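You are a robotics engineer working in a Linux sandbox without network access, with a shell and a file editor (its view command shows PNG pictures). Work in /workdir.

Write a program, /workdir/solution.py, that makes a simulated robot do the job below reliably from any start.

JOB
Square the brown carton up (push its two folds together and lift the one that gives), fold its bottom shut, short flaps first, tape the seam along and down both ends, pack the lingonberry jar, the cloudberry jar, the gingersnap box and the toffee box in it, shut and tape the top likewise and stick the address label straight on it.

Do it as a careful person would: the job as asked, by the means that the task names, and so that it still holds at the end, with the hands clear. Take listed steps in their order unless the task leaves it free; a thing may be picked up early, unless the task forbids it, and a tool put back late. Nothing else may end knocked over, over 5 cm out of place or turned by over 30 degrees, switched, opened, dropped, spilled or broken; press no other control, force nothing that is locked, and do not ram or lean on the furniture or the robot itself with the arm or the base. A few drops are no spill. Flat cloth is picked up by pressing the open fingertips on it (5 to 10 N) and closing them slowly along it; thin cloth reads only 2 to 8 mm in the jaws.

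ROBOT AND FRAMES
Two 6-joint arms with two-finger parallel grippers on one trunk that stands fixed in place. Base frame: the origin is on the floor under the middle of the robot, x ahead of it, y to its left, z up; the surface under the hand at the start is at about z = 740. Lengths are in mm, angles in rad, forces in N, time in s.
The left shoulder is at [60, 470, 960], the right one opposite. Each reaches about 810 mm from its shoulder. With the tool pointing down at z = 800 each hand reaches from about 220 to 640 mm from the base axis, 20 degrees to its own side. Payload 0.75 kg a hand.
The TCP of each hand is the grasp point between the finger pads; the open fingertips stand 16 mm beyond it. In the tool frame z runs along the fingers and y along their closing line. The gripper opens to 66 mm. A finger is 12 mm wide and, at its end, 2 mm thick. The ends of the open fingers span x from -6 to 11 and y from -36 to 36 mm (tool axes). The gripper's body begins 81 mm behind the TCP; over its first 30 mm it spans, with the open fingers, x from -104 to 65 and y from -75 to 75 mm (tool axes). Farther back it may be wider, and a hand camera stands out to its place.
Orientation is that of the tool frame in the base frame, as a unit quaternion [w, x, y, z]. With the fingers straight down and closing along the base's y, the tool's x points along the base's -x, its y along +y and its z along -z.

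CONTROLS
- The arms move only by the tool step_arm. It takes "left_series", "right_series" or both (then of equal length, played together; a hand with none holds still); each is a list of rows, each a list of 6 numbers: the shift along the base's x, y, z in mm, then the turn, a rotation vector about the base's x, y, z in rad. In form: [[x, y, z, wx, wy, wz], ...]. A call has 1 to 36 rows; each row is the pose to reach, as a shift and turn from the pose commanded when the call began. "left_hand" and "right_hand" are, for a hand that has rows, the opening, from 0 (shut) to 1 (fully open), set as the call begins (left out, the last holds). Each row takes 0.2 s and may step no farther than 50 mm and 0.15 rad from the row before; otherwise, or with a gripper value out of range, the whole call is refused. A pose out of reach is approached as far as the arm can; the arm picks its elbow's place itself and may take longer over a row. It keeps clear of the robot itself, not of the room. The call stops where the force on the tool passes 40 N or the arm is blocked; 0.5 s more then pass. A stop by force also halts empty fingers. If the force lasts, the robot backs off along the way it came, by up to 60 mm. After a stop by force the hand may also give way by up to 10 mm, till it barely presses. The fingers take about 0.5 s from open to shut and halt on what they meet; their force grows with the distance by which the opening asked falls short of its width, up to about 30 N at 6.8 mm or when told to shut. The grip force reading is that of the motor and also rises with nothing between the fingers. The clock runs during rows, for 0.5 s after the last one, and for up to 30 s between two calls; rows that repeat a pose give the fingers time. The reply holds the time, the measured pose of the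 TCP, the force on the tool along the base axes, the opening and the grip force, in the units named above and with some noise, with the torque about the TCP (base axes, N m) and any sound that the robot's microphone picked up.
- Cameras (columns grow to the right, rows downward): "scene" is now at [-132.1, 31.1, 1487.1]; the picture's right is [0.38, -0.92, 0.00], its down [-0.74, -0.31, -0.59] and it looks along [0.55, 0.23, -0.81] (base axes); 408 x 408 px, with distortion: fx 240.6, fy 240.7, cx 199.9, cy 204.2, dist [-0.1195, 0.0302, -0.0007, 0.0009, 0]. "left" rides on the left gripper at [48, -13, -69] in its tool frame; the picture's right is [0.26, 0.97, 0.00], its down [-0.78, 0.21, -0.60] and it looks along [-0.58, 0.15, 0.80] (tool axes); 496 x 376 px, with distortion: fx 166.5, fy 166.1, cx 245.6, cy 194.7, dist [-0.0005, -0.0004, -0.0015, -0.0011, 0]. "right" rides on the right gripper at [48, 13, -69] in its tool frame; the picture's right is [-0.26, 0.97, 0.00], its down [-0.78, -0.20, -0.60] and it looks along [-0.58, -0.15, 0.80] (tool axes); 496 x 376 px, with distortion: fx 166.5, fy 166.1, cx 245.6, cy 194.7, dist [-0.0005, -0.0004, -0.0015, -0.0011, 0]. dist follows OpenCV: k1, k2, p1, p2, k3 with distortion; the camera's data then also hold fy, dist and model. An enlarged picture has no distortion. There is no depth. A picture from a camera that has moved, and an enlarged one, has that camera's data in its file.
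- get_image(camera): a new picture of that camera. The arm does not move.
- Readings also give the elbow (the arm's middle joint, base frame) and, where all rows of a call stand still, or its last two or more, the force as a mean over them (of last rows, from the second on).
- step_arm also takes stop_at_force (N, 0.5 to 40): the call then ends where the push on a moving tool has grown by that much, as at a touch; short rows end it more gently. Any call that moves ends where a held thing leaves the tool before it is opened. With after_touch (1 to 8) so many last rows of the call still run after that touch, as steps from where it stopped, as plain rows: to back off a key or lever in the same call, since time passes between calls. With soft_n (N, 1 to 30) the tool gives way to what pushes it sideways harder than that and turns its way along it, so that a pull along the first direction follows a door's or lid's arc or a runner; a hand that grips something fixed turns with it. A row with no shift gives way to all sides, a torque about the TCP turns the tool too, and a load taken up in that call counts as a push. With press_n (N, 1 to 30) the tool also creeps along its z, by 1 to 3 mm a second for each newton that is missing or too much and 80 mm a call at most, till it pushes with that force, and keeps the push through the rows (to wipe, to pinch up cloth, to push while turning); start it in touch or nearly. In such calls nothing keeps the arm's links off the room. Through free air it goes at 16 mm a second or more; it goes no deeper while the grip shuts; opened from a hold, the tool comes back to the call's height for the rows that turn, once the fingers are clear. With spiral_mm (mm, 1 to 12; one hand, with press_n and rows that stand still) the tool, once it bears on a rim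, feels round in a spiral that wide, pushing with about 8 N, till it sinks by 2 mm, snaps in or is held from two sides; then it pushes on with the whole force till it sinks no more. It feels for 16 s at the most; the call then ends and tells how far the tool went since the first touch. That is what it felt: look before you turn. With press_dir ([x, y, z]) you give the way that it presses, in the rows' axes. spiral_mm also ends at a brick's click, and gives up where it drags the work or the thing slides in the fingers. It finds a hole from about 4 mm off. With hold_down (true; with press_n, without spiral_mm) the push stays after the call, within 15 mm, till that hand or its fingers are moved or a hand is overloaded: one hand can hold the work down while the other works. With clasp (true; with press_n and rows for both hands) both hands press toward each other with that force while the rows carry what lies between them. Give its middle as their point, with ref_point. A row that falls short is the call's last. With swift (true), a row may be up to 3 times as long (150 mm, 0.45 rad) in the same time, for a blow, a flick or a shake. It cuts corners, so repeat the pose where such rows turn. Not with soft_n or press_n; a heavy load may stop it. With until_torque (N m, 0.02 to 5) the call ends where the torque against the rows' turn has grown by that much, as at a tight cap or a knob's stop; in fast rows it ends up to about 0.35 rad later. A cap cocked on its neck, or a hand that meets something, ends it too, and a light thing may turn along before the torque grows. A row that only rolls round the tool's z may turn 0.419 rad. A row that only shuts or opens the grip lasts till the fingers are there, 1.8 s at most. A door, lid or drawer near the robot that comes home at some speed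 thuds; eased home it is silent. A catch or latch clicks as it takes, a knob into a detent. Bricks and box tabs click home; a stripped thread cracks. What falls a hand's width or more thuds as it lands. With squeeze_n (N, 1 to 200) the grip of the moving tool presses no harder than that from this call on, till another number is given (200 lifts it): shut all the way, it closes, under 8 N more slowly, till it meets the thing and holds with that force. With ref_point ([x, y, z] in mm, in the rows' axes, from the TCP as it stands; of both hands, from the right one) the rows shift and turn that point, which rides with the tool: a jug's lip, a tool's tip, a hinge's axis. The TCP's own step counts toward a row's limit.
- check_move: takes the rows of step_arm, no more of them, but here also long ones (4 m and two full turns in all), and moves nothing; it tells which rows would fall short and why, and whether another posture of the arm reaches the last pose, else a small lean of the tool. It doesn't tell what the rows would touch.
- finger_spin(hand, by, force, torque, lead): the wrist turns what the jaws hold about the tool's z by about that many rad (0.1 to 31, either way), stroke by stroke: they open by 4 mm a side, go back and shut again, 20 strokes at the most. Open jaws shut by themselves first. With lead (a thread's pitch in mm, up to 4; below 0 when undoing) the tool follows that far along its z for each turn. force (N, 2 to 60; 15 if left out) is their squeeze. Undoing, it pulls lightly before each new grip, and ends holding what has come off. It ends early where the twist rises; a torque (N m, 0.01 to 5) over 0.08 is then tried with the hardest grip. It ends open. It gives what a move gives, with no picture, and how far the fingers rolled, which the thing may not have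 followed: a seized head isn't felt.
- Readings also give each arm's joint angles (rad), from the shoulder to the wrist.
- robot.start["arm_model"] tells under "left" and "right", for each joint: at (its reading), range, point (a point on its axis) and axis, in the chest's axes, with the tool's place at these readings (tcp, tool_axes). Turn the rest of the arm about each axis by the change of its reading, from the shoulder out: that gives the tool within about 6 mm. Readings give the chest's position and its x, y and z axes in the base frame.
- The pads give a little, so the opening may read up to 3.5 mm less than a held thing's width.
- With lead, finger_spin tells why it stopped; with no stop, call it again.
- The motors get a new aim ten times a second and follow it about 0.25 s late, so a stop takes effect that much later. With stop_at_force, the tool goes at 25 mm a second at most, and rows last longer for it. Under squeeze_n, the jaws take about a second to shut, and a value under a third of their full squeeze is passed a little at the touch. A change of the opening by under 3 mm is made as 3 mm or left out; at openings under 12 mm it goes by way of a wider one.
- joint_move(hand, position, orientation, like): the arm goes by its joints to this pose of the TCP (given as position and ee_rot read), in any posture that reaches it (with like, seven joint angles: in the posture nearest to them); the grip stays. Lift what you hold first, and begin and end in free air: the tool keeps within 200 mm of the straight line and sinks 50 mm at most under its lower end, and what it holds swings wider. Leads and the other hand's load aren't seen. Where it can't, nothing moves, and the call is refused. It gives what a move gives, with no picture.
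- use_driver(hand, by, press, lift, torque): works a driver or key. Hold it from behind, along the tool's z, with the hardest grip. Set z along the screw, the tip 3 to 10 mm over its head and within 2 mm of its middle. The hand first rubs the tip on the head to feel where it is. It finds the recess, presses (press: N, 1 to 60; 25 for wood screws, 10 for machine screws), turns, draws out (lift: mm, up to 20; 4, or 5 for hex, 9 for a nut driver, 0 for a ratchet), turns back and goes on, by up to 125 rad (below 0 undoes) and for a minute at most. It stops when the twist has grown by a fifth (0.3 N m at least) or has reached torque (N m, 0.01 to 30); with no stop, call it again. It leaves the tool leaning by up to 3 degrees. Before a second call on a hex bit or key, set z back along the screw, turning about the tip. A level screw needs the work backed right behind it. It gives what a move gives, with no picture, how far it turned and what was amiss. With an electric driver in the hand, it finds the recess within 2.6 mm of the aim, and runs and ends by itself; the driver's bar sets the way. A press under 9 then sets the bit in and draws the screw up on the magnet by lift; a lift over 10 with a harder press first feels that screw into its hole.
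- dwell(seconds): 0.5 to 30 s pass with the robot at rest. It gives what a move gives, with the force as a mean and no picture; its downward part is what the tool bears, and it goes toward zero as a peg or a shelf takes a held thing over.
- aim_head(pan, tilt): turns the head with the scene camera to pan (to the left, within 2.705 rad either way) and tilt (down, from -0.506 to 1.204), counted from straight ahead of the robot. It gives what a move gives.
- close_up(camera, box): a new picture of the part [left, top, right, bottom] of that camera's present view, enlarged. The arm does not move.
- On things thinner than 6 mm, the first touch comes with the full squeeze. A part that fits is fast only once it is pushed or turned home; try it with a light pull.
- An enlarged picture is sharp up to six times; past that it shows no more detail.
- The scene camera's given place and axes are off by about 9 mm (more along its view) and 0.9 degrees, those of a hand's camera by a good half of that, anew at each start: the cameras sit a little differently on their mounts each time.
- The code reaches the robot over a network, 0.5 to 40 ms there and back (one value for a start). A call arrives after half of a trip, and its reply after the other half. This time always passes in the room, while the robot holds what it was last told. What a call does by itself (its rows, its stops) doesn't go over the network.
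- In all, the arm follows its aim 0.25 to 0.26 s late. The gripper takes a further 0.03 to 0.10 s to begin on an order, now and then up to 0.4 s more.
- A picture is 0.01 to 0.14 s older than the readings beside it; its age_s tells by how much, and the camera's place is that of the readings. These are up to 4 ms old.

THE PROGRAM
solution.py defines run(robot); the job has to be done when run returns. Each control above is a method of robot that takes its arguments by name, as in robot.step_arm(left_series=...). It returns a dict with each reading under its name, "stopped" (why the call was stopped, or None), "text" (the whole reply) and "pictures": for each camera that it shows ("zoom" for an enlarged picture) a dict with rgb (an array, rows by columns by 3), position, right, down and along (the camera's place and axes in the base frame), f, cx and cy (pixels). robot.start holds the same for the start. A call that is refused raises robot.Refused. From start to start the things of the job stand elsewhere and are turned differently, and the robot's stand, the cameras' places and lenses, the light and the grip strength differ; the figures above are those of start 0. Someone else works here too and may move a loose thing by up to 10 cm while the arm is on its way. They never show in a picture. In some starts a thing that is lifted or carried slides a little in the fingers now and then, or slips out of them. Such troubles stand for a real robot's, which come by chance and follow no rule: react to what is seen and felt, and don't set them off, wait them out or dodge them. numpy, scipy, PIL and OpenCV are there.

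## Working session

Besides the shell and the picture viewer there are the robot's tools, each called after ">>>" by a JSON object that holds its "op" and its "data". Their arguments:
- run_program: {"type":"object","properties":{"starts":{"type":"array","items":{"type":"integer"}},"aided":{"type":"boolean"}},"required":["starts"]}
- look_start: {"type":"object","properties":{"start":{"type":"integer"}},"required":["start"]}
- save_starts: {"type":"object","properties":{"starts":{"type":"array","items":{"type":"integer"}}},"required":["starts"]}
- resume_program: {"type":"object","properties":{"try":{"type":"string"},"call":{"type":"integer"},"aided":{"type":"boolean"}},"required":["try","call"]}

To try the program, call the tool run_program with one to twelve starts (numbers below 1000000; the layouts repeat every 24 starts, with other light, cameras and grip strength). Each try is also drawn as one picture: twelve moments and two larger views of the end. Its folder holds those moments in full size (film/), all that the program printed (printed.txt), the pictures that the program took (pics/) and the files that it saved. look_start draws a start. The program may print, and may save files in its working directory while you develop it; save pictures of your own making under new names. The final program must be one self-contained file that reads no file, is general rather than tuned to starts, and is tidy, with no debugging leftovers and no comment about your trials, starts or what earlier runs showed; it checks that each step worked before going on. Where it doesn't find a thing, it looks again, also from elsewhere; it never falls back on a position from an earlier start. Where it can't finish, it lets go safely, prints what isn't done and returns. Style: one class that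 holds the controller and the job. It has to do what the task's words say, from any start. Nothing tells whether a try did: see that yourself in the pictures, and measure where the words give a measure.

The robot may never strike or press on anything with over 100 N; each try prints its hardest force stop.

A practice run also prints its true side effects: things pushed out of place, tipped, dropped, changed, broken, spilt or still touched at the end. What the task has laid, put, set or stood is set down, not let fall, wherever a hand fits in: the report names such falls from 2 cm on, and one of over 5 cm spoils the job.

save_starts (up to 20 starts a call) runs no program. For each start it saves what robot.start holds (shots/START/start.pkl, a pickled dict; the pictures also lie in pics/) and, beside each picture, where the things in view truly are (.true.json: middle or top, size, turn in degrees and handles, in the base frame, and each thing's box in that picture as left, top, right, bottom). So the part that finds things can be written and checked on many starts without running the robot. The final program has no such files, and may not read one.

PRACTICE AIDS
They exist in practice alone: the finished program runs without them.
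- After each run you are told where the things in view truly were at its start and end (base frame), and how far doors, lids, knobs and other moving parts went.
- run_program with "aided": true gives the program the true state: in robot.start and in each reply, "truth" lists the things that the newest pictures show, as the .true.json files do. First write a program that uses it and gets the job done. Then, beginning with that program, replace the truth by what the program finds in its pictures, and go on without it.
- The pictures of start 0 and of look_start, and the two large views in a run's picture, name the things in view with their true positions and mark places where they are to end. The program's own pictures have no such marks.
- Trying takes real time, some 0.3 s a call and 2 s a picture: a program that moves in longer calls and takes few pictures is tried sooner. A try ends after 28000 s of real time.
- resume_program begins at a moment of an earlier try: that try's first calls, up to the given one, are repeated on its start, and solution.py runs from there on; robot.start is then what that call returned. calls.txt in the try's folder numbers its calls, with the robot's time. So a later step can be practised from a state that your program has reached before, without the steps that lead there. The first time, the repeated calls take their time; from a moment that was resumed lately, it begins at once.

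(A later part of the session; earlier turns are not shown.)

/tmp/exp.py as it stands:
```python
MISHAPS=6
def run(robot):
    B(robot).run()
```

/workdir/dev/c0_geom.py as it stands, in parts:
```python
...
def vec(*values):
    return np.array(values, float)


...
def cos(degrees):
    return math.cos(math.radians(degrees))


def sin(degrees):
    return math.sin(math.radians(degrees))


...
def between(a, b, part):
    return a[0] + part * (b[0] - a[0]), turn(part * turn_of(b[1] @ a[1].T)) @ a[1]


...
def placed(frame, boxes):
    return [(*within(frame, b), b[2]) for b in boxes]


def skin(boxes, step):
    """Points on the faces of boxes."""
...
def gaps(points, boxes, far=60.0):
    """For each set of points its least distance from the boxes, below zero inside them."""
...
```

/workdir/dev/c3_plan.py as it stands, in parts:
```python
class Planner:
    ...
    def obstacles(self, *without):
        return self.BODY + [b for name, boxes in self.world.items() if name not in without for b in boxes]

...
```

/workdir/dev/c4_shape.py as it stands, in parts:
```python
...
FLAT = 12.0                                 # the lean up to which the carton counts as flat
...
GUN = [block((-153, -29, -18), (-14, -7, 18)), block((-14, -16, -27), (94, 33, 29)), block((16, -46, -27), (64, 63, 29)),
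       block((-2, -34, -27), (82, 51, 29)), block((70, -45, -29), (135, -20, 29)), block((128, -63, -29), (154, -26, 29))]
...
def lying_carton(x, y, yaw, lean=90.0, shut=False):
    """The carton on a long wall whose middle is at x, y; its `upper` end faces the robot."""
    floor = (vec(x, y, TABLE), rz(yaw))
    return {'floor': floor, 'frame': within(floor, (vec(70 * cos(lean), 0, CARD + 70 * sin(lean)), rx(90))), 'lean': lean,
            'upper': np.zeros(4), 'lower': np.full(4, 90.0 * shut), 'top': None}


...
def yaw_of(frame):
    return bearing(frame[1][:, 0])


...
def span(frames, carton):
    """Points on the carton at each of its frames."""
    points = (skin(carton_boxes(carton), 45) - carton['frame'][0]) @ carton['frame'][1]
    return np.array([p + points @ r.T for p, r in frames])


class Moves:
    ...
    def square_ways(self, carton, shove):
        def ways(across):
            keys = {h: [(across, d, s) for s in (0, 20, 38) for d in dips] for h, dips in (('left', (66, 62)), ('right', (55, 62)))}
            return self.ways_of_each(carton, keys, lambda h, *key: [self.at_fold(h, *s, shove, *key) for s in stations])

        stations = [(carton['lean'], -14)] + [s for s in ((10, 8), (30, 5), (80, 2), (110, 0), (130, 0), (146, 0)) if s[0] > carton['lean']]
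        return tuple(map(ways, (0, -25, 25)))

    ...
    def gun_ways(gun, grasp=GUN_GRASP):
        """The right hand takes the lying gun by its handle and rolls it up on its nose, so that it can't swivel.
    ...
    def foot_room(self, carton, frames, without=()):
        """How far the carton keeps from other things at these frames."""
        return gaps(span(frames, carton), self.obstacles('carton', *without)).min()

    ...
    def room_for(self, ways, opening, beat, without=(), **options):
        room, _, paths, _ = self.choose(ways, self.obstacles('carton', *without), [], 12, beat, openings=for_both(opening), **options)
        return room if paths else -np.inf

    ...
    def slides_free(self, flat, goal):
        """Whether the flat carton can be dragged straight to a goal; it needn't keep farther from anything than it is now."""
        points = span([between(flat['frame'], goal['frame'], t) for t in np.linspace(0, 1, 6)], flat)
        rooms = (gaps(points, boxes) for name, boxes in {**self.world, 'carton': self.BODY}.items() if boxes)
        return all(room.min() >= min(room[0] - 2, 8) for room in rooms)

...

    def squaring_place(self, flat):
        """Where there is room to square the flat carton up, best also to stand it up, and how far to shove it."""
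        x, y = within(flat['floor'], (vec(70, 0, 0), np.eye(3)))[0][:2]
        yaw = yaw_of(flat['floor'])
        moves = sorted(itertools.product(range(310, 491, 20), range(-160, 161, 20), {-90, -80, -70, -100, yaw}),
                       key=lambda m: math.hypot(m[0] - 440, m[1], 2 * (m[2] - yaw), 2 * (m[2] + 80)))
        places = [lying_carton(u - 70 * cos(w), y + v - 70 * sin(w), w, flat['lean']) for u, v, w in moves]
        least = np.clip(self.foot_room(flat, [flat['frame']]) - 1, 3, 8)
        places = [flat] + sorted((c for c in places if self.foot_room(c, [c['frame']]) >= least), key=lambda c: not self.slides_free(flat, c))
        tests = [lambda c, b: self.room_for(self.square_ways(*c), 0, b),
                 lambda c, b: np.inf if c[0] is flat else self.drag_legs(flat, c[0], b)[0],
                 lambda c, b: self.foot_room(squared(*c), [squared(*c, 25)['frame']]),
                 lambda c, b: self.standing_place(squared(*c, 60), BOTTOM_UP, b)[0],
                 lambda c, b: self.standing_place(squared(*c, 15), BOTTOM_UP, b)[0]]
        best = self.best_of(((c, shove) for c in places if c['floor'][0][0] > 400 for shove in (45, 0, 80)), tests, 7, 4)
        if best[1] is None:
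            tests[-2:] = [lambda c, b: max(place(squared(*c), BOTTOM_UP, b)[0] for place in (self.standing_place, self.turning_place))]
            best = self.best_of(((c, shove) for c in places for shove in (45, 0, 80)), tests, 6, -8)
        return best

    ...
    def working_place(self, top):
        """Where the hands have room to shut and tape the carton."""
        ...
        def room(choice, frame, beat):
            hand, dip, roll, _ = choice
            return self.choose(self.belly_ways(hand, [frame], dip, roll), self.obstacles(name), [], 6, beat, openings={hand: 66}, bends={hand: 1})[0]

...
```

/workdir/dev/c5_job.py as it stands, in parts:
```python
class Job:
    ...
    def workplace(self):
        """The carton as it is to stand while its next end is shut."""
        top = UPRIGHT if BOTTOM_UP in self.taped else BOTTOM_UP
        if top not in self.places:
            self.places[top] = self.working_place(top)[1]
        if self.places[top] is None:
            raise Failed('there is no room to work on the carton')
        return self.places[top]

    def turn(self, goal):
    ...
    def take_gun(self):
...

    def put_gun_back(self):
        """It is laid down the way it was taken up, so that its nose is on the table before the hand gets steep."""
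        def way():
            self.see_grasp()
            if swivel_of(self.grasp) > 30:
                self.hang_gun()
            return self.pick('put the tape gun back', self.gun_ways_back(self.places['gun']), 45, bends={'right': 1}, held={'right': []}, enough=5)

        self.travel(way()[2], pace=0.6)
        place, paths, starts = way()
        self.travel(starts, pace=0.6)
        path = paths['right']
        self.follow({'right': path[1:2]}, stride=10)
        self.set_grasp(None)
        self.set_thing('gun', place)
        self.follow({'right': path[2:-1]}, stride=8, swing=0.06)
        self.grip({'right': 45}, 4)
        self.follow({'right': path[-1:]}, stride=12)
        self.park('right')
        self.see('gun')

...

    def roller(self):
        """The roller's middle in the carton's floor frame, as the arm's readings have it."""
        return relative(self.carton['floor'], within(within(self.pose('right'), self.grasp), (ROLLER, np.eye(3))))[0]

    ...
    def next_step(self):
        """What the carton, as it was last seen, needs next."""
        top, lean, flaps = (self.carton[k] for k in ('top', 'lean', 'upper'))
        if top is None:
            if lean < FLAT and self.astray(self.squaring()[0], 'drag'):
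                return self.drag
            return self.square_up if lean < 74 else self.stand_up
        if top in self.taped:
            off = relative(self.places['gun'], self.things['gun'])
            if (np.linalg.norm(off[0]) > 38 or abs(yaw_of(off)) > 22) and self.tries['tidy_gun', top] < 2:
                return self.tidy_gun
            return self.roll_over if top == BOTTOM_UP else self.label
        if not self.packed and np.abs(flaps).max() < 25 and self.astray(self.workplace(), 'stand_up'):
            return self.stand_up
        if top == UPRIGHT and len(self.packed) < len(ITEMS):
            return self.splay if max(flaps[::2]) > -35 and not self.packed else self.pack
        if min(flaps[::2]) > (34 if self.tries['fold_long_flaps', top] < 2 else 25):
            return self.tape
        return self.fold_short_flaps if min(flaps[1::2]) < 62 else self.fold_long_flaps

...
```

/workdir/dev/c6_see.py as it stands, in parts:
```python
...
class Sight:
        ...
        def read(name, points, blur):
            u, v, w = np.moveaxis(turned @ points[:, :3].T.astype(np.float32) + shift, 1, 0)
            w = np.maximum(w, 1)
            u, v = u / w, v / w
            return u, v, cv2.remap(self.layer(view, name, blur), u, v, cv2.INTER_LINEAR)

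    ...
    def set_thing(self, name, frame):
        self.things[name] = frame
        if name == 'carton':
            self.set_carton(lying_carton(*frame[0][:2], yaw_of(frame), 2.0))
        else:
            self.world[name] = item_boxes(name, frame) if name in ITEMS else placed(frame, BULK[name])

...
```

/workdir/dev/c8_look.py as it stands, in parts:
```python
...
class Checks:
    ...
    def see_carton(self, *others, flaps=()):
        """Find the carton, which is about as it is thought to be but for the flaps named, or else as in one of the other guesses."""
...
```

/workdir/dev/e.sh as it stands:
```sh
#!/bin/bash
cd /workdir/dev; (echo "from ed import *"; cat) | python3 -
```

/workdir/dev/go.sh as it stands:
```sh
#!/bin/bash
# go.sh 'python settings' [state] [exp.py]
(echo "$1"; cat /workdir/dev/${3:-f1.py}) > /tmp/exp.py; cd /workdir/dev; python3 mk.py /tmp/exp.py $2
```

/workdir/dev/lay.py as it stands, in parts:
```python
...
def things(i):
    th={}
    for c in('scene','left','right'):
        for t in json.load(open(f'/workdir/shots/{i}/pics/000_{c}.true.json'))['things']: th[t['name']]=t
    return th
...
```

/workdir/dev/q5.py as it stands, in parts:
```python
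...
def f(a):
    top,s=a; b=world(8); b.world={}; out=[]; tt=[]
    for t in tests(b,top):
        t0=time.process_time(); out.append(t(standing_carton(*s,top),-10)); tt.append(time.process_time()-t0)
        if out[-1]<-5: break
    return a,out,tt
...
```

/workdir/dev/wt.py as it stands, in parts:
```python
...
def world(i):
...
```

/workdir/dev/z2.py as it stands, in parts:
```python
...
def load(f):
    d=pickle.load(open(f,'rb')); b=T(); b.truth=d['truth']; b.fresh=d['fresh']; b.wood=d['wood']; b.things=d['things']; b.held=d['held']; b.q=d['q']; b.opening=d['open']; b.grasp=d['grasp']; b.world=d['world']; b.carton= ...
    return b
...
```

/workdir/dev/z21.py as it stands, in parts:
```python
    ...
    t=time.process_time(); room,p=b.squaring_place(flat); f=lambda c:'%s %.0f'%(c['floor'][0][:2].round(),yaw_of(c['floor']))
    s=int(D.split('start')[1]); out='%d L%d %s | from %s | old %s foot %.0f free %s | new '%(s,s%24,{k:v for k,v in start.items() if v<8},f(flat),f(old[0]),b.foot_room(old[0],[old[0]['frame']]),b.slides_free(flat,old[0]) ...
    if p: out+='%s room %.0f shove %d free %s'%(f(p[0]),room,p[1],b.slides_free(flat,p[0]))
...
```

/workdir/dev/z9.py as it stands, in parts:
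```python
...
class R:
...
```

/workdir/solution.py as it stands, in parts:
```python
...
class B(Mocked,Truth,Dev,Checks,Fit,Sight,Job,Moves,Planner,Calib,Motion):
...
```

```bash
cd /workdir/dev; cat > z22.py <<'E'
import sys,glob,pickle,runpy,numpy as np,cv2,time
exec(open('z9.py').read().split("def replay")[0])
for D in sys.argv[1:]:
    b=B(R()); b.__dict__.update(pickle.load(open(sorted(glob.glob(D+'/at*.pkl'))[0],'rb'))); flat=b.carton; gun=b.things['gun']
    print(D,gun[0],yaw_of(gun),'take',b.room_for(b.gun_ways(gun),45,-20,('gun',),bends={'right':1}))
    for dx,dy in ((0,-60),(0,-90),(0,-120),(-30,-120),(-30,-150),(0,-150)):
        g=(gun[0]+vec(dx,dy,0),gun[1]); print('  ',dx,dy,'foot %.0f'%gaps(skin(placed(g,GUN),20)[None],b.obstacles('gun'))[0],'room %.0f'%b.room_for(b.gun_ways(g),45,-20,('gun',),bends={'right':1}))
    for dy in (-90,-150):
        b.set_thing('gun',(gun[0]+vec(0,dy,0),gun[1]))
        t=time.process_time(); room,p=b.squaring_place(flat); f=lambda c:'%s %.0f'%(c['floor'][0][:2].round(),yaw_of(c['floor']))
        print(dy,p and '%s room %.0f shove %d free %s'%(f(p[0]),room,p[1],b.slides_free(flat,p[0])),'%.0fs'%(time.process_time()-t),flush=True)
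E
(timeout 560 python3 z22.py ../runs/123_start184 > /tmp/a.txt 2>&1 &) ; timeout 560 python3 z22.py ../runs/126_start203 > /tmp/b.txt 2>&1; sleep 20; cat /tmp/a.txt /tmp/b.txt; grep -n "def gun_ways" -A16 c4_shape.py; grep -n "def standing_place" -B1 -A26 c4_shape.py;  grep -n "def working_place" -A22 c4_shape.py
```

```text
../runs/123_start184 [ 364.1 -678.1  769. ] 7.755 take 9.569202610501323
   0 -60 foot 6 room -15
   0 -90 foot -20 room -inf
   0 -120 foot -32 room -inf
   -30 -120 foot -2 room -inf
   -30 -150 foot -1 room -inf
   0 -150 foot -31 room -inf
-90 [ 410. -214.] -90 room -1 shove 45 free True 30s
-150 [ 410. -214.] -90 room -1 shove 45 free True 28s
../runs/126_start203 [ 375.  -431.3  769. ] 12.097 take 18.23164008134913
   0 -60 foot 32 room 22
   0 -90 foot 35 room 21
   0 -120 foot 5 room 22
   -30 -120 foot 5 room 27
   -30 -150 foot -25 room 27
   0 -150 foot -25 room 22
-90 [ 382. -153.] -100 room 6 shove 0 free True 22s
-150 [ 397. -157.] -112 room 8 shove 0 free True 50s
352:    def gun_ways(gun, grasp=GUN_GRASP):
353-        """The right hand takes the lying gun by its handle and rolls it up on its nose, so that it can't swivel.
354-        If it has swivelled all the same, the table turns it back while it is rolled down again."""
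355-        swivel = max(1.0, swivel_of(grasp))
356-        path = [carrier((vec(*gun[0][:2], TABLE + 63 * sin(a) + GUN_HEIGHT * cos(a)), gun[1] @ rx(a)),
357-                        between(GUN_GRASP, grasp, min(1, (12 + 0.6 * a) / swivel))) for a in (0, 22, 34, 46, 58, 66)]
358-        for skew, lean in ((0, 0), (6, 0), (-6, 0), (6, 6), (12, 6), (12, 12), (16, 16), (-12, 0)):
359-            first = path[0][0] + 20 * sin(lean) * UP, gun[1] @ rx(lean) @ rz(skew) @ gun[1].T @ path[0][1]
360-            yield (skew, lean), {'right': [raised(first, 70), first, *path[1:-1], raised(path[-1], 130)]}
361-
362:    def gun_ways_back(self, gun):
363-        """To where the gun lay, or a little farther from the robot's base."""
364-        places = [(gun[0] + vec(shift, 0, 0), gun[1]) for shift in (0, 11, 22)]
365-        places = [p for p in places if p is places[0] or gaps(skin(placed(p, GUN), 20)[None], self.obstacles('gun'))[0] > 8]
366-        for ways in zip(*[self.gun_ways(place, self.grasp) for place in places]):
367-            for place, (_, paths) in zip(places, ways):
368-                yield place, {'right': paths['right'][::-1]}
369-
370-    @staticmethod
371-    def item_grasp(name, dip):
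372-        """The tool's pose in an item's frame."""
373-        return vec(0, 0, SIZES[name][2] / 2 - (12 if 'jar' in name else 7)), tool(0, dip)
374-
375-    def item_ways(self, hand, name, frame, dips, rolls):
376-        """Down onto an item, or onto its place, from above. A box may be taken with the hand rolled to one side."""
377-        toward = bearing(frame[0] - shoulder_of(hand))
378-        yaws = toward + np.arange(0, 360, 30) if 'jar' in name else yaw_of(frame) + vec(0, 180)
470-
471:    def standing_place(self, lying, top, beat=-12.0):
472-        """Where a lying carton can be stood up."""
473-        y, yaw = lying['floor'][0][1], yaw_of(lying['floor'])
474-        if self.room_for(self.pinch_ways(lying, lying), 30, beat) < beat:
475-            return -np.inf, None
476-        places = (standing_carton(u, v, w, top) for w in (yaw, -90) for v in (y, y + 40, y - 40) for u in (330, 300, 360, 275))
477-        return self.best_of(places, [lambda c, b: self.carrying_room(lying, c), lambda c, b: self.room_for(self.pinch_ways(lying, c), 30, max(b, beat))], 7)
478-
479-    def turning_place(self, lying, top, beat=-12.0):
480-        """Where a lying carton can be turned to, so that a hand gets between it and the robot to stand it up."""
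481-        def turned(goal, shift):
482-            return {**lying, **lying_carton(*(lying['floor'][0] + shift * rz((yaw + goal) / 2)[:, 0])[:2], goal, lying['lean'], top == UPRIGHT)}
483-
484-        yaw = yaw_of(lying['floor'])
485-        least = min(self.foot_room(lying, [lying['frame']]), 12)
486-        places = (turned(goal, shift) for shift in (0, 30, 60, -30, 90) for goal in (-45, -55, -35, -65) if goal > yaw + 5)
487-        return self.best_of(places, [
488-            lambda c, b: self.foot_room(lying, [between(lying['frame'], c['frame'], t) for t in (0.3, 0.6, 1)]) - least + 10,
489-            lambda c, b: self.standing_place(c, top, max(b, beat))[0],
490-            lambda c, b: self.room_for(self.turn_ways(lying, c), 0, max(b, beat))], 7, beat)
491-
492-    def slides_free(self, flat, goal):
493-        """Whether the flat carton can be dragged straight to a goal; it needn't keep farther from anything than it is now."""
494-        points = span([between(flat['frame'], goal['frame'], t) for t in np.linspace(0, 1, 6)], flat)
495-        rooms = (gaps(points, boxes) for name, boxes in {**self.world, 'carton': self.BODY}.items() if boxes)
496-        return all(room.min() >= min(room[0] - 2, 8) for room in rooms)
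497-
536:    def working_place(self, top):
537-        """Where the hands have room to shut and tape the carton."""
538-        gone = ITEMS if top == UPRIGHT else ()
539-        free = self.obstacles('carton', 'gun', *gone)
540-        grips = {'left': 66, 'right': 22}
541-        shut = lambda c: {**c, 'upper': np.full(4, 90.0)}
542-        opened = lambda c: {**c, 'upper': SPLAYED * (top == UPRIGHT)}
543-        tests = [lambda c, b: self.foot_room(c, [c['frame']]) + 5,
544-                 lambda c, b: self.room_for(self.pinch_ways(c, c), 30, b - 5) + 5,
545-                 lambda c, b: self.last_end_way(shut(c), GUN_GRASP, free, min(b, 14))[0],
546-                 lambda c, b: self.room_for(self.short_flap_ways(c), 66, b - 5, gone) + 5,
547-                 lambda c, b: max(self.second_flap_rooms(opened(c), gone).values()) + 5,
548-                 lambda c, b: self.room_for(self.first_flap_ways(opened(c), gone), 50, b - 5, gone) + 5,
549-                 lambda c, b: self.choose(self.first_end_ways(shut(c), GUN_GRASP), free, carton_boxes(shut(c)), 20, b, openings=grips,
550-                                          held={'right': placed(GUN_GRASP, GUN)}, bends=TAPING)[0]]
551-        if top == BOTTOM_UP:
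552-            tests.append(lambda c, b: self.lying_place(shut(c), b - 5)[0] + 5)
553-        else:
554-            tests.append(lambda c, b: self.room_for(self.splay_ways(c), 0, b - 5) + 5)
555-        spots = sorted(itertools.product(range(300, 421, 20), range(-220, -39, 20), (-42, -50, -58, -66)),
556-                       key=lambda s: math.hypot(s[0] - 360, s[1] + 130, 4 * (s[2] + 50)))
557-        return self.best_of((standing_carton(*s, top) for s in spots), tests, 11 if top == BOTTOM_UP else 5.5)
558-
```

```bash
cd /workdir/dev; ./e.sh <<'EOF'
sub('c4_shape.py', "least = np.clip(self.foot_room(flat, [flat['frame']]) - 1, 3, 8)", "least = np.clip(self.foot_room(flat, [flat['frame']]) - 1, 1, 8)")
EOF
./go.sh 'MISHAPS=6'; timeout 250 python3 z19.py ../runs/123_start184/at042.pkl; grep -A1 "^== .* \(drag\|square_up\|turn\|stand_up\)" ../runs/123_start184/log.txt | cut -c1-110 | head -24;  ls ../runs/123_start184/at0*
```

```text
board 26; gap 60; carton -0; gun 60; label 60; leaflet 60; tub 60; gingersnap box 60; toffee box 52; lingonberry jar 60; cloudberry jar 60; body [-51.6]
-0.5315805648736488 [ 410.  -214.5  740. ] -90.0 45 31.796082258224487
8.303233205290459 [ 410.  -214.5  740. ] -90.0 [ 345.6 -223.   740. ] -118.52099999999999
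== 42 drag 57s cpu 104 plan 87
   pick drag the carton 2 {'left': (-80, 45, 50), 'right': (160, 70, 50)}
--
== 57 square_up 114s cpu 105
   pick square the carton up 3 {'left': (0, 66, 38), 'right': (0, 55, 0)}
--
== 85 square_up 152s cpu 105
   pick square the carton up 4 {'left': (-25, 66, 20), 'right': (-25, 55, 0)}
--
== 123 stand_up 212s cpu 106
   pick carry the carton 3 6
--
== 133 stand_up 243s cpu 114
145 266s carton 450 0.61 [ 363. -182.] -42 lean 77 [-1.  2.  1. -0.] | err [-1. -1.] -0 tilt 90 lean 78 [ 0. -
--
== 284 stand_up 568s cpu 134
   pick carry the carton 8 6
--
== 294 stand_up 591s cpu 137
304 609s carton 450 0.50 [ 386. -161.] -59 lean 93 [-0.  1.  0.  2.] | err [1. 2.] -0 tilt 90 lean 93 [0. 1. 0
../runs/123_start184/at042.pkl
../runs/123_start184/at057.pkl
../runs/123_start184/at085.pkl
```

View /workdir/pics/m.png

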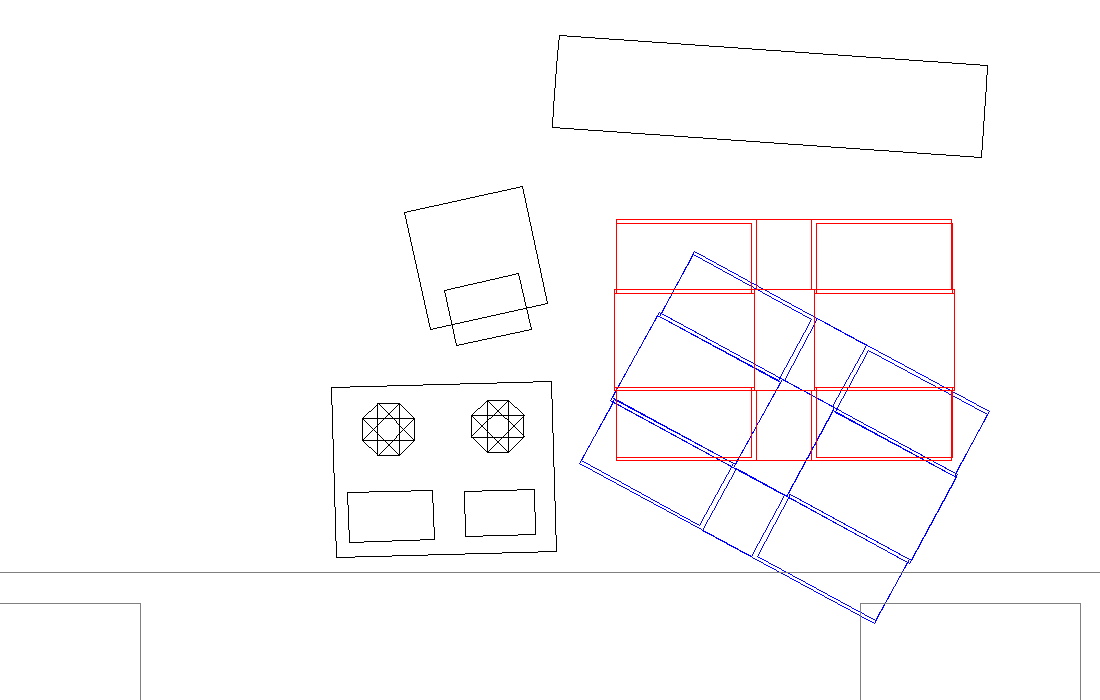

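```bash
cd /workdir/dev; cp /tmp/c4_before.py c4_shape.py; cp /tmp/c5_before.py c5_job.py; ./e.sh <<'EOF'
sub('c4_shape.py', """    def squaring_place(self, flat):
""", """    def sliding_room(self, flat, goal):
        \"\"\"The room to drag the flat carton to a goal; it needn't keep farther from anything than it is now.\"\"\"
        points = span([between(flat['frame'], goal['frame'], t) for t in np.linspace(0, 1, 6)], flat)
        rooms = (gaps(points, boxes) for boxes in {**self.world, 'carton': self.BODY}.values())
        return min(room.min() + max(0, 10 - room[0]) for room in rooms)

    def squaring_place(self, flat):
""")
sub('c4_shape.py', """        places = [lying_carton(u - 70 * cos(w), y + v - 70 * sin(w), w, flat['lean']) for u, v, w in moves]
        least = min(self.foot_room(flat, [flat['frame']]) - 1, 8)
        places = [flat] + [c for c in places if self.foot_room(flat, [between(flat['frame'], c['frame'], t) for t in (0.3, 0.6, 1)]) >= least]
        tests = [lambda c, b: self.room_for(self.square_ways(*c), 0, b),
""", """        places = [flat] + [lying_carton(u - 70 * cos(w), y + v - 70 * sin(w), w, flat['lean']) for u, v, w in moves]
        tests = [lambda c, b: self.sliding_room(flat, c[0]),
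                 lambda c, b: self.room_for(self.square_ways(*c), 0, b),
""")
sub('c4_shape.py', """    def gun_ways_back(self, gun):
""", """    def gun_places(self, gun, shifts, room):
        \"\"\"Of the places so far from a gun's, the ones that leave it this much room.\"\"\"
        places = ((gun[0] + vec(*shift, 0), gun[1]) for shift in shifts)
        return [p for p in places if gaps(skin(placed(p, GUN), 20)[None], self.obstacles('gun'))[0] > room]

    def gun_ways_back(self, gun):
""")
sub('c4_shape.py', """        places = [(gun[0] + vec(shift, 0, 0), gun[1]) for shift in (0, 11, 22)]
        places = [p for p in places if p is places[0] or gaps(skin(placed(p, GUN), 20)[None], self.obstacles('gun'))[0] > 8]
""", """        places = [gun] + self.gun_places(gun, ((11, 0), (22, 0)), 8)
""")
sub('c5_job.py', """    def put_gun_back(self):
""", """    def put_gun_back(self, aside=None):
""")
sub('c5_job.py', """self.gun_ways_back(self.places['gun']), 45, bends""", """self.gun_ways_back(aside or self.places['gun']), 45, bends""")
sub('c5_job.py', """    def roller(self):
""", """    def move_gun_aside(self):
        \"\"\"A gun that hems the flat carton in lies farther to the right till it is needed.\"\"\"
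        places = self.gun_places(self.things['gun'], [(0, -y) for y in (105, 90, 75, 60)], 18)
        if places:
            self.take_gun()
            self.put_gun_back(places[0])
            self.places.pop('flat', None)
            self.see_carton()

    def roller(self):
""")
sub('c5_job.py', """        if top not in self.places:
            self.places[top] = self.working_place(top)[1]
""", """        if top not in self.places:
            gun = self.things['gun']
            self.set_thing('gun', self.places.get('gun', gun))      # its own place has to stay free
            self.places[top] = self.working_place(top)[1]
            self.set_thing('gun', gun)
""")
sub('c5_job.py', """        if top is None:
            if lean < FLAT and self.astray""", """        if top is None:
            if lean < FLAT and not self.tries['move_gun_aside', top] and gaps(span([self.carton['frame']], self.carton), self.world['gun'])[0] < 14:
                return self.move_gun_aside
            if lean < FLAT and self.astray""")
EOF
./go.sh 'MISHAPS=6'; sed -i 's/if v<8}/if v<8 or k=="gun"}/; s/free %s | new/free %.0f | new/; s/b.slides_free(flat,old\[0\])/b.sliding_room(flat,old[0])/; s/ free %s.%(f(p\[0\]),room,p\[1\],b.slides_free(flat,p\[0\]))/'"'"'%(f(p[0]),room,p[1])/' z21.py
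(timeout 1500 python3 z21.py ../runs/123_start* > /tmp/a.txt 2>&1 &) ; timeout 570 python3 z21.py ../runs/126_start* > /tmp/b.txt 2>&1; sleep 10; cat /tmp/a.txt /tmp/b.txt | sed 's/from [^|]*|//'
```

```text
180 L12 {'carton': -8, 'gun': 19} |  old [418.  32.] -80 foot -6 free -9 | new [378.  32.] -80 room 9 shove 45 24s
181 L13 {'gun': 60} |  old [ 386. -207.] -70 foot 40 free 40 | new [ 386. -207.] -70 room 2 shove 45 37s
182 L14 {'gun': 33} |  old [458. -83.] -80 foot 27 free 27 | new [458. -83.] -80 room 9 shove 45 2s
183 L15 {'gun': 40} |  old [ 406. -127.] -70 foot 23 free 23 | new [ 426. -147.] -70 room 6 shove 80 11s
184 L16 {'carton': -52, 'gun': 60} |  old [ 406. -199.] -70 foot 2 free 2 | new [ 406. -199.] -70 room 2 shove 45 40s
188 L20 {'gun': 29} |  old [ 430. -166.] -90 foot 27 free 27 | new [ 430. -166.] -90 room 7 shove 45 11s
190 L22 {'gun': 60} |  old [ 430. -127.] -90 foot 48 free 32 | new [ 430. -127.] -90 room 10 shove 45 0s
191 L23 {'gun': 31} |  old [418. -46.] -80 foot 59 free 22 | new [418. -46.] -80 room 8 shove 45 2s
193 L1 {'gun': 17} |  old [438. -82.] -80 foot 8 free 8 | new [438. -82.] -80 room 8 shove 45 3s
194 L2 {'gun': 34} |  old [ 442. -103.] -100 foot 27 free 18 | new [ 442. -103.] -100 room 8 shove 45 1s
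196 L4 {'gun': 53} |  old [406.  -1.] -70 foot 39 free 27 | new [406.  -1.] -70 room 8 shove 45 8s
200 L8 {'gun': 60} |  old [ 430. -129.] -90 foot 49 free 46 | new [ 430. -129.] -90 room 9 shove 80 1s
202 L10 {'gun': 57} |  old [ 446. -199.] -70 foot 8 free 8 | new [ 446. -199.] -70 room 6 shove 45 10s
203 L11 {'carton': -44, 'gun': -1} |  old [ 417. -157.] -112 foot -10 free -5 | new [ 397. -137.] -112 room 1 shove 0 31s
209 L17 {'carton': -7, 'gun': 60} |  old [ 389. -199.] -73 foot 22 free 10 | new [ 369. -179.] -73 room 7 shove 0 48s
210 L18 {'gun': 49} |  old [430. -43.] -90 foot 20 free 20 | new [430. -43.] -90 room 9 shove 45 5s
211 L19 {'gun': 60} |  old [418.   3.] -80 foot 10 free 10 | new [418.   3.] -80 room 8 shove 45 1s
213 L21 {'gun': 19} |  old [ 418. -202.] -80 foot 24 free 19 | new [ 418. -202.] -80 room 7 shove 0 17s
216 L0 {'gun': 30} |  old [346. -23.] -70 foot 16 free 16 | new [346. -23.] -70 room 7 shove 45 21s
219 L3 {'gun': 17} |  old [ 378. -126.] -80 foot 31 free 16 | new [ 378. -126.] -80 room 7 shove 0 31s
221 L5 {'gun': 33} |  old [ 438. -162.] -99 foot 33 free 33 | new [ 438. -162.] -99 room 11 shove 45 0s
222 L6 {'gun': 60} |  old [ 446. -157.] -70 foot 26 free 26 | new [ 446. -157.] -70 room 11 shove 45 7s
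223 L7 {'carton': 6, 'gun': 47} |  old [ 406. -193.] -70 foot 49 free 10 | new [ 406. -193.] -70 room 6 shove 45 27s
225 L9 {'gun': 32} |  old [ 438. -153.] -80 foot 14 free 14 | new [ 438. -153.] -80 room 6 shove 45 12s
```

```bash
cd /workdir/dev; sed -i "s/self.world\['gun'\])\[0\] < 14:/self.world['gun'])[0] < 9:/" c5_job.py; sed -n '/^== 1[0-9][0-9] tape/,/^== .* roll_over/p' ../runs/126_start222/log.txt | cut -c1-140 | head -44; for s in 223 225; do echo; grep -B7 -A12 "does not go down" ../runs/126_start$s/log.txt | cut -c1-140; grep " set .* right" ../runs/126_start$s/log.txt; done
```

```text
== 131 tape 245s cpu 32
132    see15 gun 0.81 [ 447. -549.] [-0. -2.  0.] 0 tilt 0
135    confirm gun 0.44 [ 447. -550.] [ 0. -2.  0.] 0 tilt 0
137    confirm gun 0.35 [ 447. -550.] [ 0. -2.  0.] 0 tilt 0
143   grasp 0.57 turn -1 err [ 1. -3. -3.] w 21.8
   way right 4.9s [-35  34  91  43 107 128] [-32   6 109  82  68 133] [-45 -11  76  95  63 112] [-19  13  59  10  23 124] [ -7  31 120 -49 -
153   grasp 0.58 turn -5 err [-5. -2.  1.] w 21.8
182   grasp 0.71 turn -4 err [ 0. -2. -4.] w 21.8
  >> 194 heard: snap
195   grasp 0.52 turn -4 err [ -1. -11.   6.] w 22.1
   way right 4.2s [  94   22   85   82  -61 -137] [ 14  26  65 101  96  75] [-11  17  82  76 117 107] [-37  33  93  45 104 127]
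STOP 199 stopped in row 14 (right hand): the held thing left the tool; the commanded pose is now th
  >> 199 heard: thud
Mishap: the tape gun has slipped out.
210 411s carton 450 0.63 [ 369. -139.] -52 lean 87 [90. 90. 90. 90.] | err [1. 1.] -0 tilt 90 lean 87 [90. 91. 90. 92.]
211    see15 gun 0.05 [ 428. -547.]
213    see150 gun 0.12 [ 327. -437.]
215    see600 gun 0.56 [522. -76.]
216    see15 label 0.72 [520. 140.] [1. 1. 0.] 0 tilt 0
217    see15 toffee 0.81 [299.  78.] [0. 0. 0.] 0 tilt 0
218    see15 ginger 0.76 [294. 188.] [-0.  0.  0.] 0 tilt 0
219    see15 cloudb 0.89 [386.  82.] [-0. -0.  0.]  tilt 0
220    see15 lingon 0.91 [381. 192.] [0. 0. 0.]  tilt 0
== 224 tidy_gun 419s cpu 39
225    see15 gun 0.56 [522. -76.]
   pick take the tape gun 9 (16, 16)
227    confirm gun 0.41 [521. -76.] [1. 3. 0.] 0 tilt 0
STOP 228 stopped in row 2 (right hand): the force on the tool passed its limit at 57 N (the reading
232    confirm gun 0.41 [521. -78.] [1. 2. 0.] 1 tilt 0
  >> 235 the right forearm leant on something, up to 30 N
  >> 236 the right forearm leant on something, up to 30 N
237   grasp 0.61 turn -1 err [-0. -2.  0.] w 21.8
241   grasp 0.62 turn -1 err [-2. -3. -0.] w 21.8
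249    see15 gun 0.81 [ 444. -553.] [ 1. -1.  0.] 0 tilt 0
== 249 roll_over 475s cpu 41

337    set ginger right [-57.  17.  32.] 91 tilt 2
339   packed ginger 0.41
340 684s carton 450 0.53 [ 375. -162.] -53 lean 93 [-66.  -1. -60.   3.] | err [4. 3.] -0 tilt 90 lean 92 [-64.  -1. -65.   0.]
== 340 pack 684s cpu 73
341    see15 cloudb 0.76 [353.  21.] [-0. -1.  0.]  tilt 0
343    confirm cloudb 0.66 [355.  18.] [ 2. -3.  0.]  tilt 0
347    confirm cloudb 0.64 [356.  18.] [ 2. -3.  0.]  tilt 0
Mishap: the cloudberry jar does not go down into the carton.
368    set cloudb right [-159.   87.   41.] -43 tilt 0
370 736s carton 450 0.52 [ 374. -161.] -53 lean 93 [-66.  -2. -59.   3.] | err [3. 3.] -0 tilt 90 lean 92 [-64.  -1. -65.   0.]
371    see15 gun 0.86 [ 370. -585.] [-0.  0.  0.] 0 tilt 0
372    see15 label 0.85 [470.  60.] [1. 1. 0.] 0 tilt 0
373    see15 cloudb 0.75 [348.  17.] [-0. -1.  0.]  tilt 0
374    see15 lingon 0.82 [363. 130.] [-0. -1.  0.]  tilt 0
== 374 pack 736s cpu 75
375    see15 cloudb 0.76 [348.  17.] [-0. -1.  0.]  tilt 0
377    confirm cloudb 0.61 [350.  14.] [ 2. -3.  0.]  tilt 0
381    confirm cloudb 0.59 [351.  15.] [ 3. -3.  0.]  tilt 0
393    set cloudb right [-1. 31. 39.] 27 tilt 2
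396 773s carton 450 0.53 [ 375. -161.] -53 lean 93 [-66.  -1. -58.   3.] | err [3. 3.] -1 tilt 90 lean 92 [-64.  -1. -65.   0.]
299    set toffee right [50. 22. 26.] -87 tilt 2
337    set ginger right [-57.  17.  32.] 91 tilt 2
368    set cloudb right [-159.   87.   41.] -43 tilt 0
393    set cloudb right [-1. 31. 39.] 27 tilt 2
429    set lingon right [ -0. -38.  39.] 8 tilt 2

444    confirm lingon 0.70 [295. 317.] [-3. -0.  0.]  tilt 0
455    set lingon left [-181.   63.   41.] 136 tilt 0
== 456 pack 816s cpu 56
457    see15 lingon 0.90 [303.  38.] [ 0. -1.  0.]  tilt 0
459    confirm lingon 0.76 [303.  40.] [0. 1. 0.]  tilt 0
461    confirm lingon 0.70 [302.  40.] [-0.  1.  0.]  tilt 0
STOP 467 stopped in row 15 (right hand): the force on the tool passed its limit at 40 N (the readin
Mishap: the lingonberry jar does not go down into the carton.
484    set lingon right [-163.   71.   41.] 139 tilt 0
486 866s carton 450 0.58 [ 364. -141.] -53 lean 92 [-65.   3. -58.  -1.] | err [1. 2.] 0 tilt 90 lean 92 [-64.   1. -59.   0.]
487    see15 gun 0.84 [ 365. -510.] [-0.  2.  0.] 0 tilt 0
488    see15 label 0.84 [481. 125.] [-0. -0.  0.] 0 tilt 0
489    see15 lingon 0.88 [321.  29.] [ 0. -1.  0.]  tilt 0
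== 489 pack 866s cpu 58
490    see15 lingon 0.88 [321.  29.] [ 0. -1.  0.]  tilt 0
492    confirm lingon 0.68 [321.  30.] [0. 0. 0.]  tilt 0
494    confirm lingon 0.62 [320.  31.] [-1.  1.  0.]  tilt 0
505    set lingon left [-183.   62.   41.] 137 tilt 0
== 506 pack 893s cpu 59
507    see15 lingon 0.89 [302.  42.] [ 0. -0.  0.]  tilt 0
339    set ginger right [56. -9. 27.] -92 tilt 0
397    set toffee right [-56.  23.  25.] -91 tilt 0
435    set cloudb right [ 3.  7. 37.] -17 tilt 0
484    set lingon right [-163.   71.   41.] 139 tilt 0
523    set lingon right [ -2. -31.  36.] 203 tilt 0
```

```bash
cd /workdir/dev; cat z16.py | cut -c1-260; python3 z16.py 126_start222 192 200; grep "way right 4.2" ../runs/126_start222/log.txt; sed -n 30,232p c3_plan.py
```

```text
"""gun transit: z16.py RUNGLOB : per call with the gun in hand after the last snap"""
import pickle,sys,glob
from c0_geom import *
np.set_printoptions(precision=2,suppress=True,linewidth=170)
T=pickle.load(open(glob.glob('/workdir/runs/'+sys.argv[1])[-1]+'/trace.pkl','rb'))
for t in T:
    if int(sys.argv[2])<=t['n']<=int(sys.argv[3]):
        r=t['right']; p,R=forward('right',r['q']); print(t['n'],t['name'],'%.1f'%t['t'],p.round(),'z',R[:,2],'x',R[:,0],np.degrees(r['q']).round(),'w',r['w'],r['F'].round(),t['heard'][7:30],t['stop'] and 'STOP')
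192 step_arm 365.7 [186. 105. 939.] z [ 0.84  0.55 -0.01] x [ 0.53 -0.82 -0.22] [  95.   42.   91.   71.  -69. -121.] w 22.1 [  2. -13.  -0.]  None
193 step_arm 370.1 [186. 105. 939.] z [ 0.84  0.55 -0.01] x [ 0.53 -0.82 -0.22] [  95.   42.   90.   71.  -69. -121.] w 22.1 [ 1. -9.  0.]  None
194 step_arm 374.4 [ 196.   96. 1121.] z [ 0.83  0.55 -0.03] x [ 0.49 -0.76 -0.42] [  94.   22.   85.   83.  -61. -137.] w 22.1 [ -0.  -0. -13.] snap None
196 step_arm 381.0 [ 329.  129. 1111.] z [ 0.55  0.81 -0.19] x [-0.27 -0.05 -0.96] [ 70.  23.  79.  88. -14. -73.] w 21.8 [ -5. -15.  -3.]  None
197 joint_move 382.3 [ 394.  105. 1135.] z [ 0.34  0.93 -0.14] x [-0.82  0.22 -0.52] [ 56.  24.  75.  92.  14. -36.] w 21.8 [-10. -12.  -2.]  None
198 step_arm 390.1 [ 457. -303. 1173.] z [-0.31  0.95 -0.06] x [0.23 0.13 0.97] [ -3.  20.  76.  84. 110.  96.] w 21.8 [19.  0. -1.]  None
199 step_arm 393.8 [ 451. -479. 1020.] z [-0.11  0.95 -0.31] x [0.87 0.24 0.44] [-26.  26.  88.  59. 110. 118.] w 0.0 [-4.  1. -1.] thud STOP
200 step_arm 395.9 [ 410. -562.  919.] z [-0.07  0.91 -0.4 ] x [1.   0.08 0.03] [-37.  33.  93.  45. 104. 127.] w 0.0 [ 1. -0.  4.]  None
   way right 4.2s [  94   22   85   82  -61 -137] [ 14  26  65 101  96  75] [-11  17  82  76 117 107] [-37  33  93  45 104 127]

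    def obstacles(self, *without):
        return self.BODY + [b for name, boxes in self.world.items() if name not in without for b in boxes]

    def clearance(self, hand, track, avoid, touch=None, opening=None, held=None):
        """The arm's least distance from the boxes and the table at each posture.
        With `touch`, the fingertips and what they hold may meet those boxes and the table."""
        elbow, wrist, upper, fore, _, axes = arm_frames(hand, np.asarray(track))
        ahead = np.cross(upper[..., 1], UP)
        fingers, tips = self.finger_points(self.opening[hand] if opening is None else opening)
        held = self.held[hand] if held is None else held
        ends = np.concatenate([fingers[tips]] + ([skin(held, 24)] if held else []))
        turned = np.swapaxes(axes, 1, 2)
        origin = (wrist + 200 * axes[..., 2])[:, None]
        body = origin + np.concatenate([fingers[~tips], self.PALM_SKIN]) @ turned
        ends = origin + ends @ turned
        forearm = elbow[:, None] + self.FOREARM_SKIN @ np.swapaxes(fore, 1, 2)
        strict = avoid + list(touch or ())
        least = np.min([gaps(body, strict), gaps(forearm, strict), body[..., 2].min(axis=1) - TABLE,
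                        gaps(ends, avoid), np.einsum('ij,ij->i', wrist - shoulder_of(hand), ahead) - 70], axis=0)
        edges = rims(avoid)                                 # a sheet may pass between the points on the arm
        edges = edges[edges[:, 2] > TABLE + 50]
        if len(edges):
            least = np.min([least, gaps((edges - origin) @ axes, self.PALM), gaps((edges - elbow[:, None]) @ fore, self.FOREARM)], axis=0)
        if hand == 'right' and self.grasp and held:         # the gun would swivel in a steep hand, above all with its nose up
            nose = np.maximum(axes[:, 2, 0] - 0.2, 0)
            least = np.minimum(least, 300 * (0.52 - np.abs(axes[:, 2, 2] - 0.25 * nose) - 0.2 * nose))
        return least if touch is not None else np.minimum(least, ends[..., 2].min(axis=1) - TABLE)

    def rate(self, paths, avoid, touch=None, openings=None, held=None, beat=-np.inf, bends=None, kink=-1.0):
        """How well the hands can follow their poses: the least room (mm) to limits and obstacles, and the tracks.
        The wrists have to stay bent by `kink`."""
        openings, held, score, tracks = openings or {}, held or {}, 40.0, {}
        options = {}
        for hand, poses in subdivide(paths, 30, 0.17).items():
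            options[hand] = []
            for bend in (bends[hand],) if bends else (1, -1):
                track, room = inverse(hand, *poses, bend)
                room = room.min() - 60 * max(0.0, np.abs(np.diff(track, axis=0)).max() - 0.5) - 4 * (bend < 0)
                room = min(room, 80 * (np.abs(track[:, 4]).min() - kink))
                options[hand].append((room, bend, track))
            score = min(score, max(options[hand])[0])
        for hand, found in options.items():
            if score <= beat:
                return score, None
            tracks[hand] = max(found)[2]
            score = min(score, self.clearance(hand, tracks[hand], avoid, touch, openings.get(hand), held.get(hand)).min())
        if len(tracks) == 2 and score > beat:
            for k in np.unique(np.linspace(0, len(tracks['left']) - 1, 6).astype(int)):
                right = self.arm_boxes('right', tracks['right'][k], openings.get('right'), held.get('right'))
                score = min(score, 12 + self.clearance('left', tracks['left'][k:k + 1], [], right, openings.get('left'), []).min())
        return score, tracks

    def choose(self, variants, avoid, touch=None, enough=20.0, beat=-np.inf, **options):
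        """The best of (key, paths) pairs, or the first with enough room: its room, key, paths and tracks.
        Hands that don't depend on each other come with their own (key, path) pairs; a tuple holds groups of variants."""
        best = (beat, None, None, None)
        if isinstance(variants, tuple):
            for group in variants:
                if best[0] < enough:
                    best = max(best, self.choose(group, avoid, touch, enough, best[0], **options), key=lambda b: b[0])
            return best
        if isinstance(variants, dict):
            found = {}
            for hand, own in variants.items():
                found[hand] = self.choose(((key, {hand: path}) for key, path in own), avoid, touch, enough, beat, **options)
                if found[hand][2] is None:
                    return best
            variants = [({h: f[1] for h, f in found.items()}, {h: f[2][h] for h, f in found.items()})]
        for key, paths in variants:
            score, tracks = self.rate(paths, avoid, touch, beat=best[0] + 0.5, **options)
            if score > best[0] + 0.5:
                best = (score, key, paths, tracks)
                if score >= enough:
                    break
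        return best

    def free_way(self, hand, goal, avoid, opening):
        """Postures from the arm's present one to `goal` between which it is clear of everything."""
        for options in ((28, 1.5, 0), (16, 1.5, 0), (22, 4, 250), (12, 8, 400), (6, 14, 800)):
            way = self.search_way(hand, goal, avoid, opening, *options)
            if way is not None:
                return way
        raise Failed(f'the {hand} arm finds no free way')

    def search_way(self, hand, goal, avoid, opening, margin, give, tries):
        start = self.aim[hand]
        ends = self.clearance(hand, [start, goal], avoid, opening=opening)
        ends = np.minimum(np.maximum(ends - give, np.minimum(ends - 1.5, 1)), margin)
        tips = forward(hand, np.array([start, goal]))[0]

        def clear(a, b):
            way = np.linspace(a, b, 2 + int(np.abs((b - a) * (1.3, 1.3, 1, 0.5, 0.6, 0.4)).sum() / 0.04))
            away = np.linalg.norm(forward(hand, way)[0][:, None] - tips, axis=2)
            need = np.minimum((ends + np.maximum(away - 15, 0) * margin / 200).min(axis=1), margin)
            for part in (slice(None, None, 5), slice(None)):
                if (self.clearance(hand, way[part], avoid, opening=opening) < need[part]).any():
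                    return False
            return True

        def exits(q):
            """Postures just above or behind one."""
            pose, found = forward(hand, q), [q]
            for up, back in ((50, 0), (0, 60), (60, 60), (130, 0), (130, 90), (220, 40)):
                near, room = inverse(hand, *raised(backed(pose, back), up), np.sign(q[4]))
                if room > 0 and np.abs(near - q).max() < 1.2:
                    found.append(near)
            found += [q + vec(0, -lift, 0, 0, 0, 0) for lift in (0.2, 0.45, 0.8) if q[1] - lift > -1.2]
            return [e for e in found if e is q or clear(q, e)]

        def length(way):
            return np.abs(np.diff(way, axis=0) * (1.3, 1.3, 1, 0.5, 0.6, 0.5)).max(axis=1).sum() + 0.03 * len(way)

        def nearest(tree, q):
            return tree[np.argmin(np.linalg.norm((np.array([branch[-1] for branch in tree]) - q) * (1.3, 1.3, 1, 0.5, 0.6, 0.4), axis=1))]

        if clear(start, goal):
            return [goal]
        first, last = exits(start), exits(goal)
        for way in sorted(([start, a, b, goal] for a in first for b in last), key=length):
            if clear(way[1], way[2]):
                return way[1:]
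        random = np.random.default_rng(tries)
        trees = [[start, q] for q in first], [[goal, q] for q in last]
        for attempt in range(tries):
            own, other = trees[attempt % 2], trees[1 - attempt % 2]
            target = (start + goal) / 2 + vec(0, -0.35, -0.2, 0, 0, 0) + random.normal(size=6) * (0.5, 0.35, 0.45, 1, 0.9, 0.6)
            target = np.clip(target, JOINT_RANGE[:, 0] + 0.2, JOINT_RANGE[:, 1] - 0.2)
            branch = nearest(own, target)
            q = branch[-1] + (target - branch[-1]) * min(1, 0.6 / length([branch[-1], target]))
            if clear(branch[-1], q):
                own.append(branch + [q])
                if clear(q, nearest(other, q)[-1]):
                    way = (own[-1] + nearest(other, q)[::-1])[::1 - 2 * (attempt % 2)]
                    kept = [0]
                    while kept[-1] < len(way) - 1:
                        kept.append(next(k for k in range(len(way) - 1, 0, -1) if k == kept[-1] + 1 or clear(way[kept[-1]], way[k])))
                    return [way[k] for k in kept[1:]]
        return None

    def sweep(self, hand, way, pace):
        """A track through postures, easing in and out."""
        way = np.array([self.aim[hand], *way])
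        fine = np.concatenate([way[:1]] + [np.linspace(a, b, 25)[1:] for a, b in zip(way, way[1:])])
        p, r = forward(hand, fine)
        steps = np.max([np.linalg.norm(np.diff(p, axis=0), axis=1) / 42, np.abs(np.diff(fine, axis=0)).max(axis=1) / 0.14,
                        np.linalg.norm(turn_of(r[1:] @ np.swapaxes(r[:-1], 1, 2)), axis=1) / 0.125], axis=0)
        rows = np.r_[0, np.cumsum(steps + 1e-6)] / pace
        marks = np.r_[np.linspace(0, rows[-1], math.ceil(rows[-1]) + 1)[1:-1], rows[-1] - min(0.3, rows[-1] / 3), rows[-1]]
        return list(np.column_stack([np.interp(marks, rows, fine[:, j]) for j in range(6)]))

    def travel(self, goals, grips=None, pace=1.0, without=()):
        """Go to joint angles through free air, both arms at once where they keep clear of each other."""
        grips, avoid = grips or {}, self.obstacles(*without)
        widths = {**self.opening, **grips}
        if len(goals) == 2:
            tracks = {h: self.sweep(h, self.free_way(h, q, avoid, widths[h]), pace) for h, q in goals.items()}
            pairs = [[t[min(k, len(t) - 1)] for t in (tracks['left'], tracks['right'])]
                     for k in range(max(len(t) for t in tracks.values()))]
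            apart = [self.clearance('left', [a], self.arm_boxes('right', b), opening=66)[0] for a, b in pairs]
            bent = all(np.abs(np.array(t)[:, 4]).min() > 0.1 for t in tracks.values())
            if bent and min(apart) >= min(25, apart[0] - 2, apart[-1] - 2) and self.play(tracks, grips):
                return self.arrive(*goals)
        for hand in sorted(goals, key=lambda h: SIDE[h] * forward(h, goals[h])[0][1]):
            others = avoid + self.arm_boxes(OTHER[hand], self.aim[OTHER[hand]])
            for _ in range(3):
                track = self.sweep(hand, self.free_way(hand, goals[hand], others, widths[hand]), pace)
                if self.swing(hand, track, {hand: grips[hand]} if hand in grips else None):
                    break
                self.resync(hand)
            else:
                raise Failed(f'the {hand} arm does not get through')
            self.arrive(hand)

    def swing(self, hand, track, grips):
        """Play a track, and leap where the wrist changes the side to which it is bent."""
        bends = np.array(track)[:, 4] * np.sign(self.aim[hand][4])
        if bends.min() >= 0:
            return self.play({hand: track}, grips)
        change = int(np.argmax(bends < 0))
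        before = max((k + 1 for k in range(change) if bends[k] > 0.22), default=0)
        after = next((k for k in range(change, len(track)) if abs(bends[k]) > 0.22), len(track) - 1)
        if before and not self.play({hand: track[:before]}, grips):
            return False
        reached = self.leap(hand, track[after:after + 4])
        return reached is not None and self.swing(hand, track[after + reached:], grips)

    def arrive(self, *hands):
        for hand in hands:
            if not self.held[hand]:
                self.take_in(hand, 0.8 if np.linalg.norm(self.lag(hand)) > 3 else 0.25)

    def posture(self, hand, pose):
        (q, room), (flipped, other) = inverse(hand, *pose, 1), inverse(hand, *pose, -1)
        if max(room, other) < -11:
            raise Failed(f'the {hand} hand cannot reach {np.round(pose[0])}')
        return q if room > min(0, other - 8) else flipped

    def park(self, *hands, pace=1.0):
        goals = {h: self.posture(h, (vec(300, -520 * SIDE[h], 1090), DOWN)) for h in hands}
        goals = {h: q for h, q in goals.items() if np.abs(q - self.aim[h]).max() > 0.05}
        self.travel(goals, pace=pace)
```

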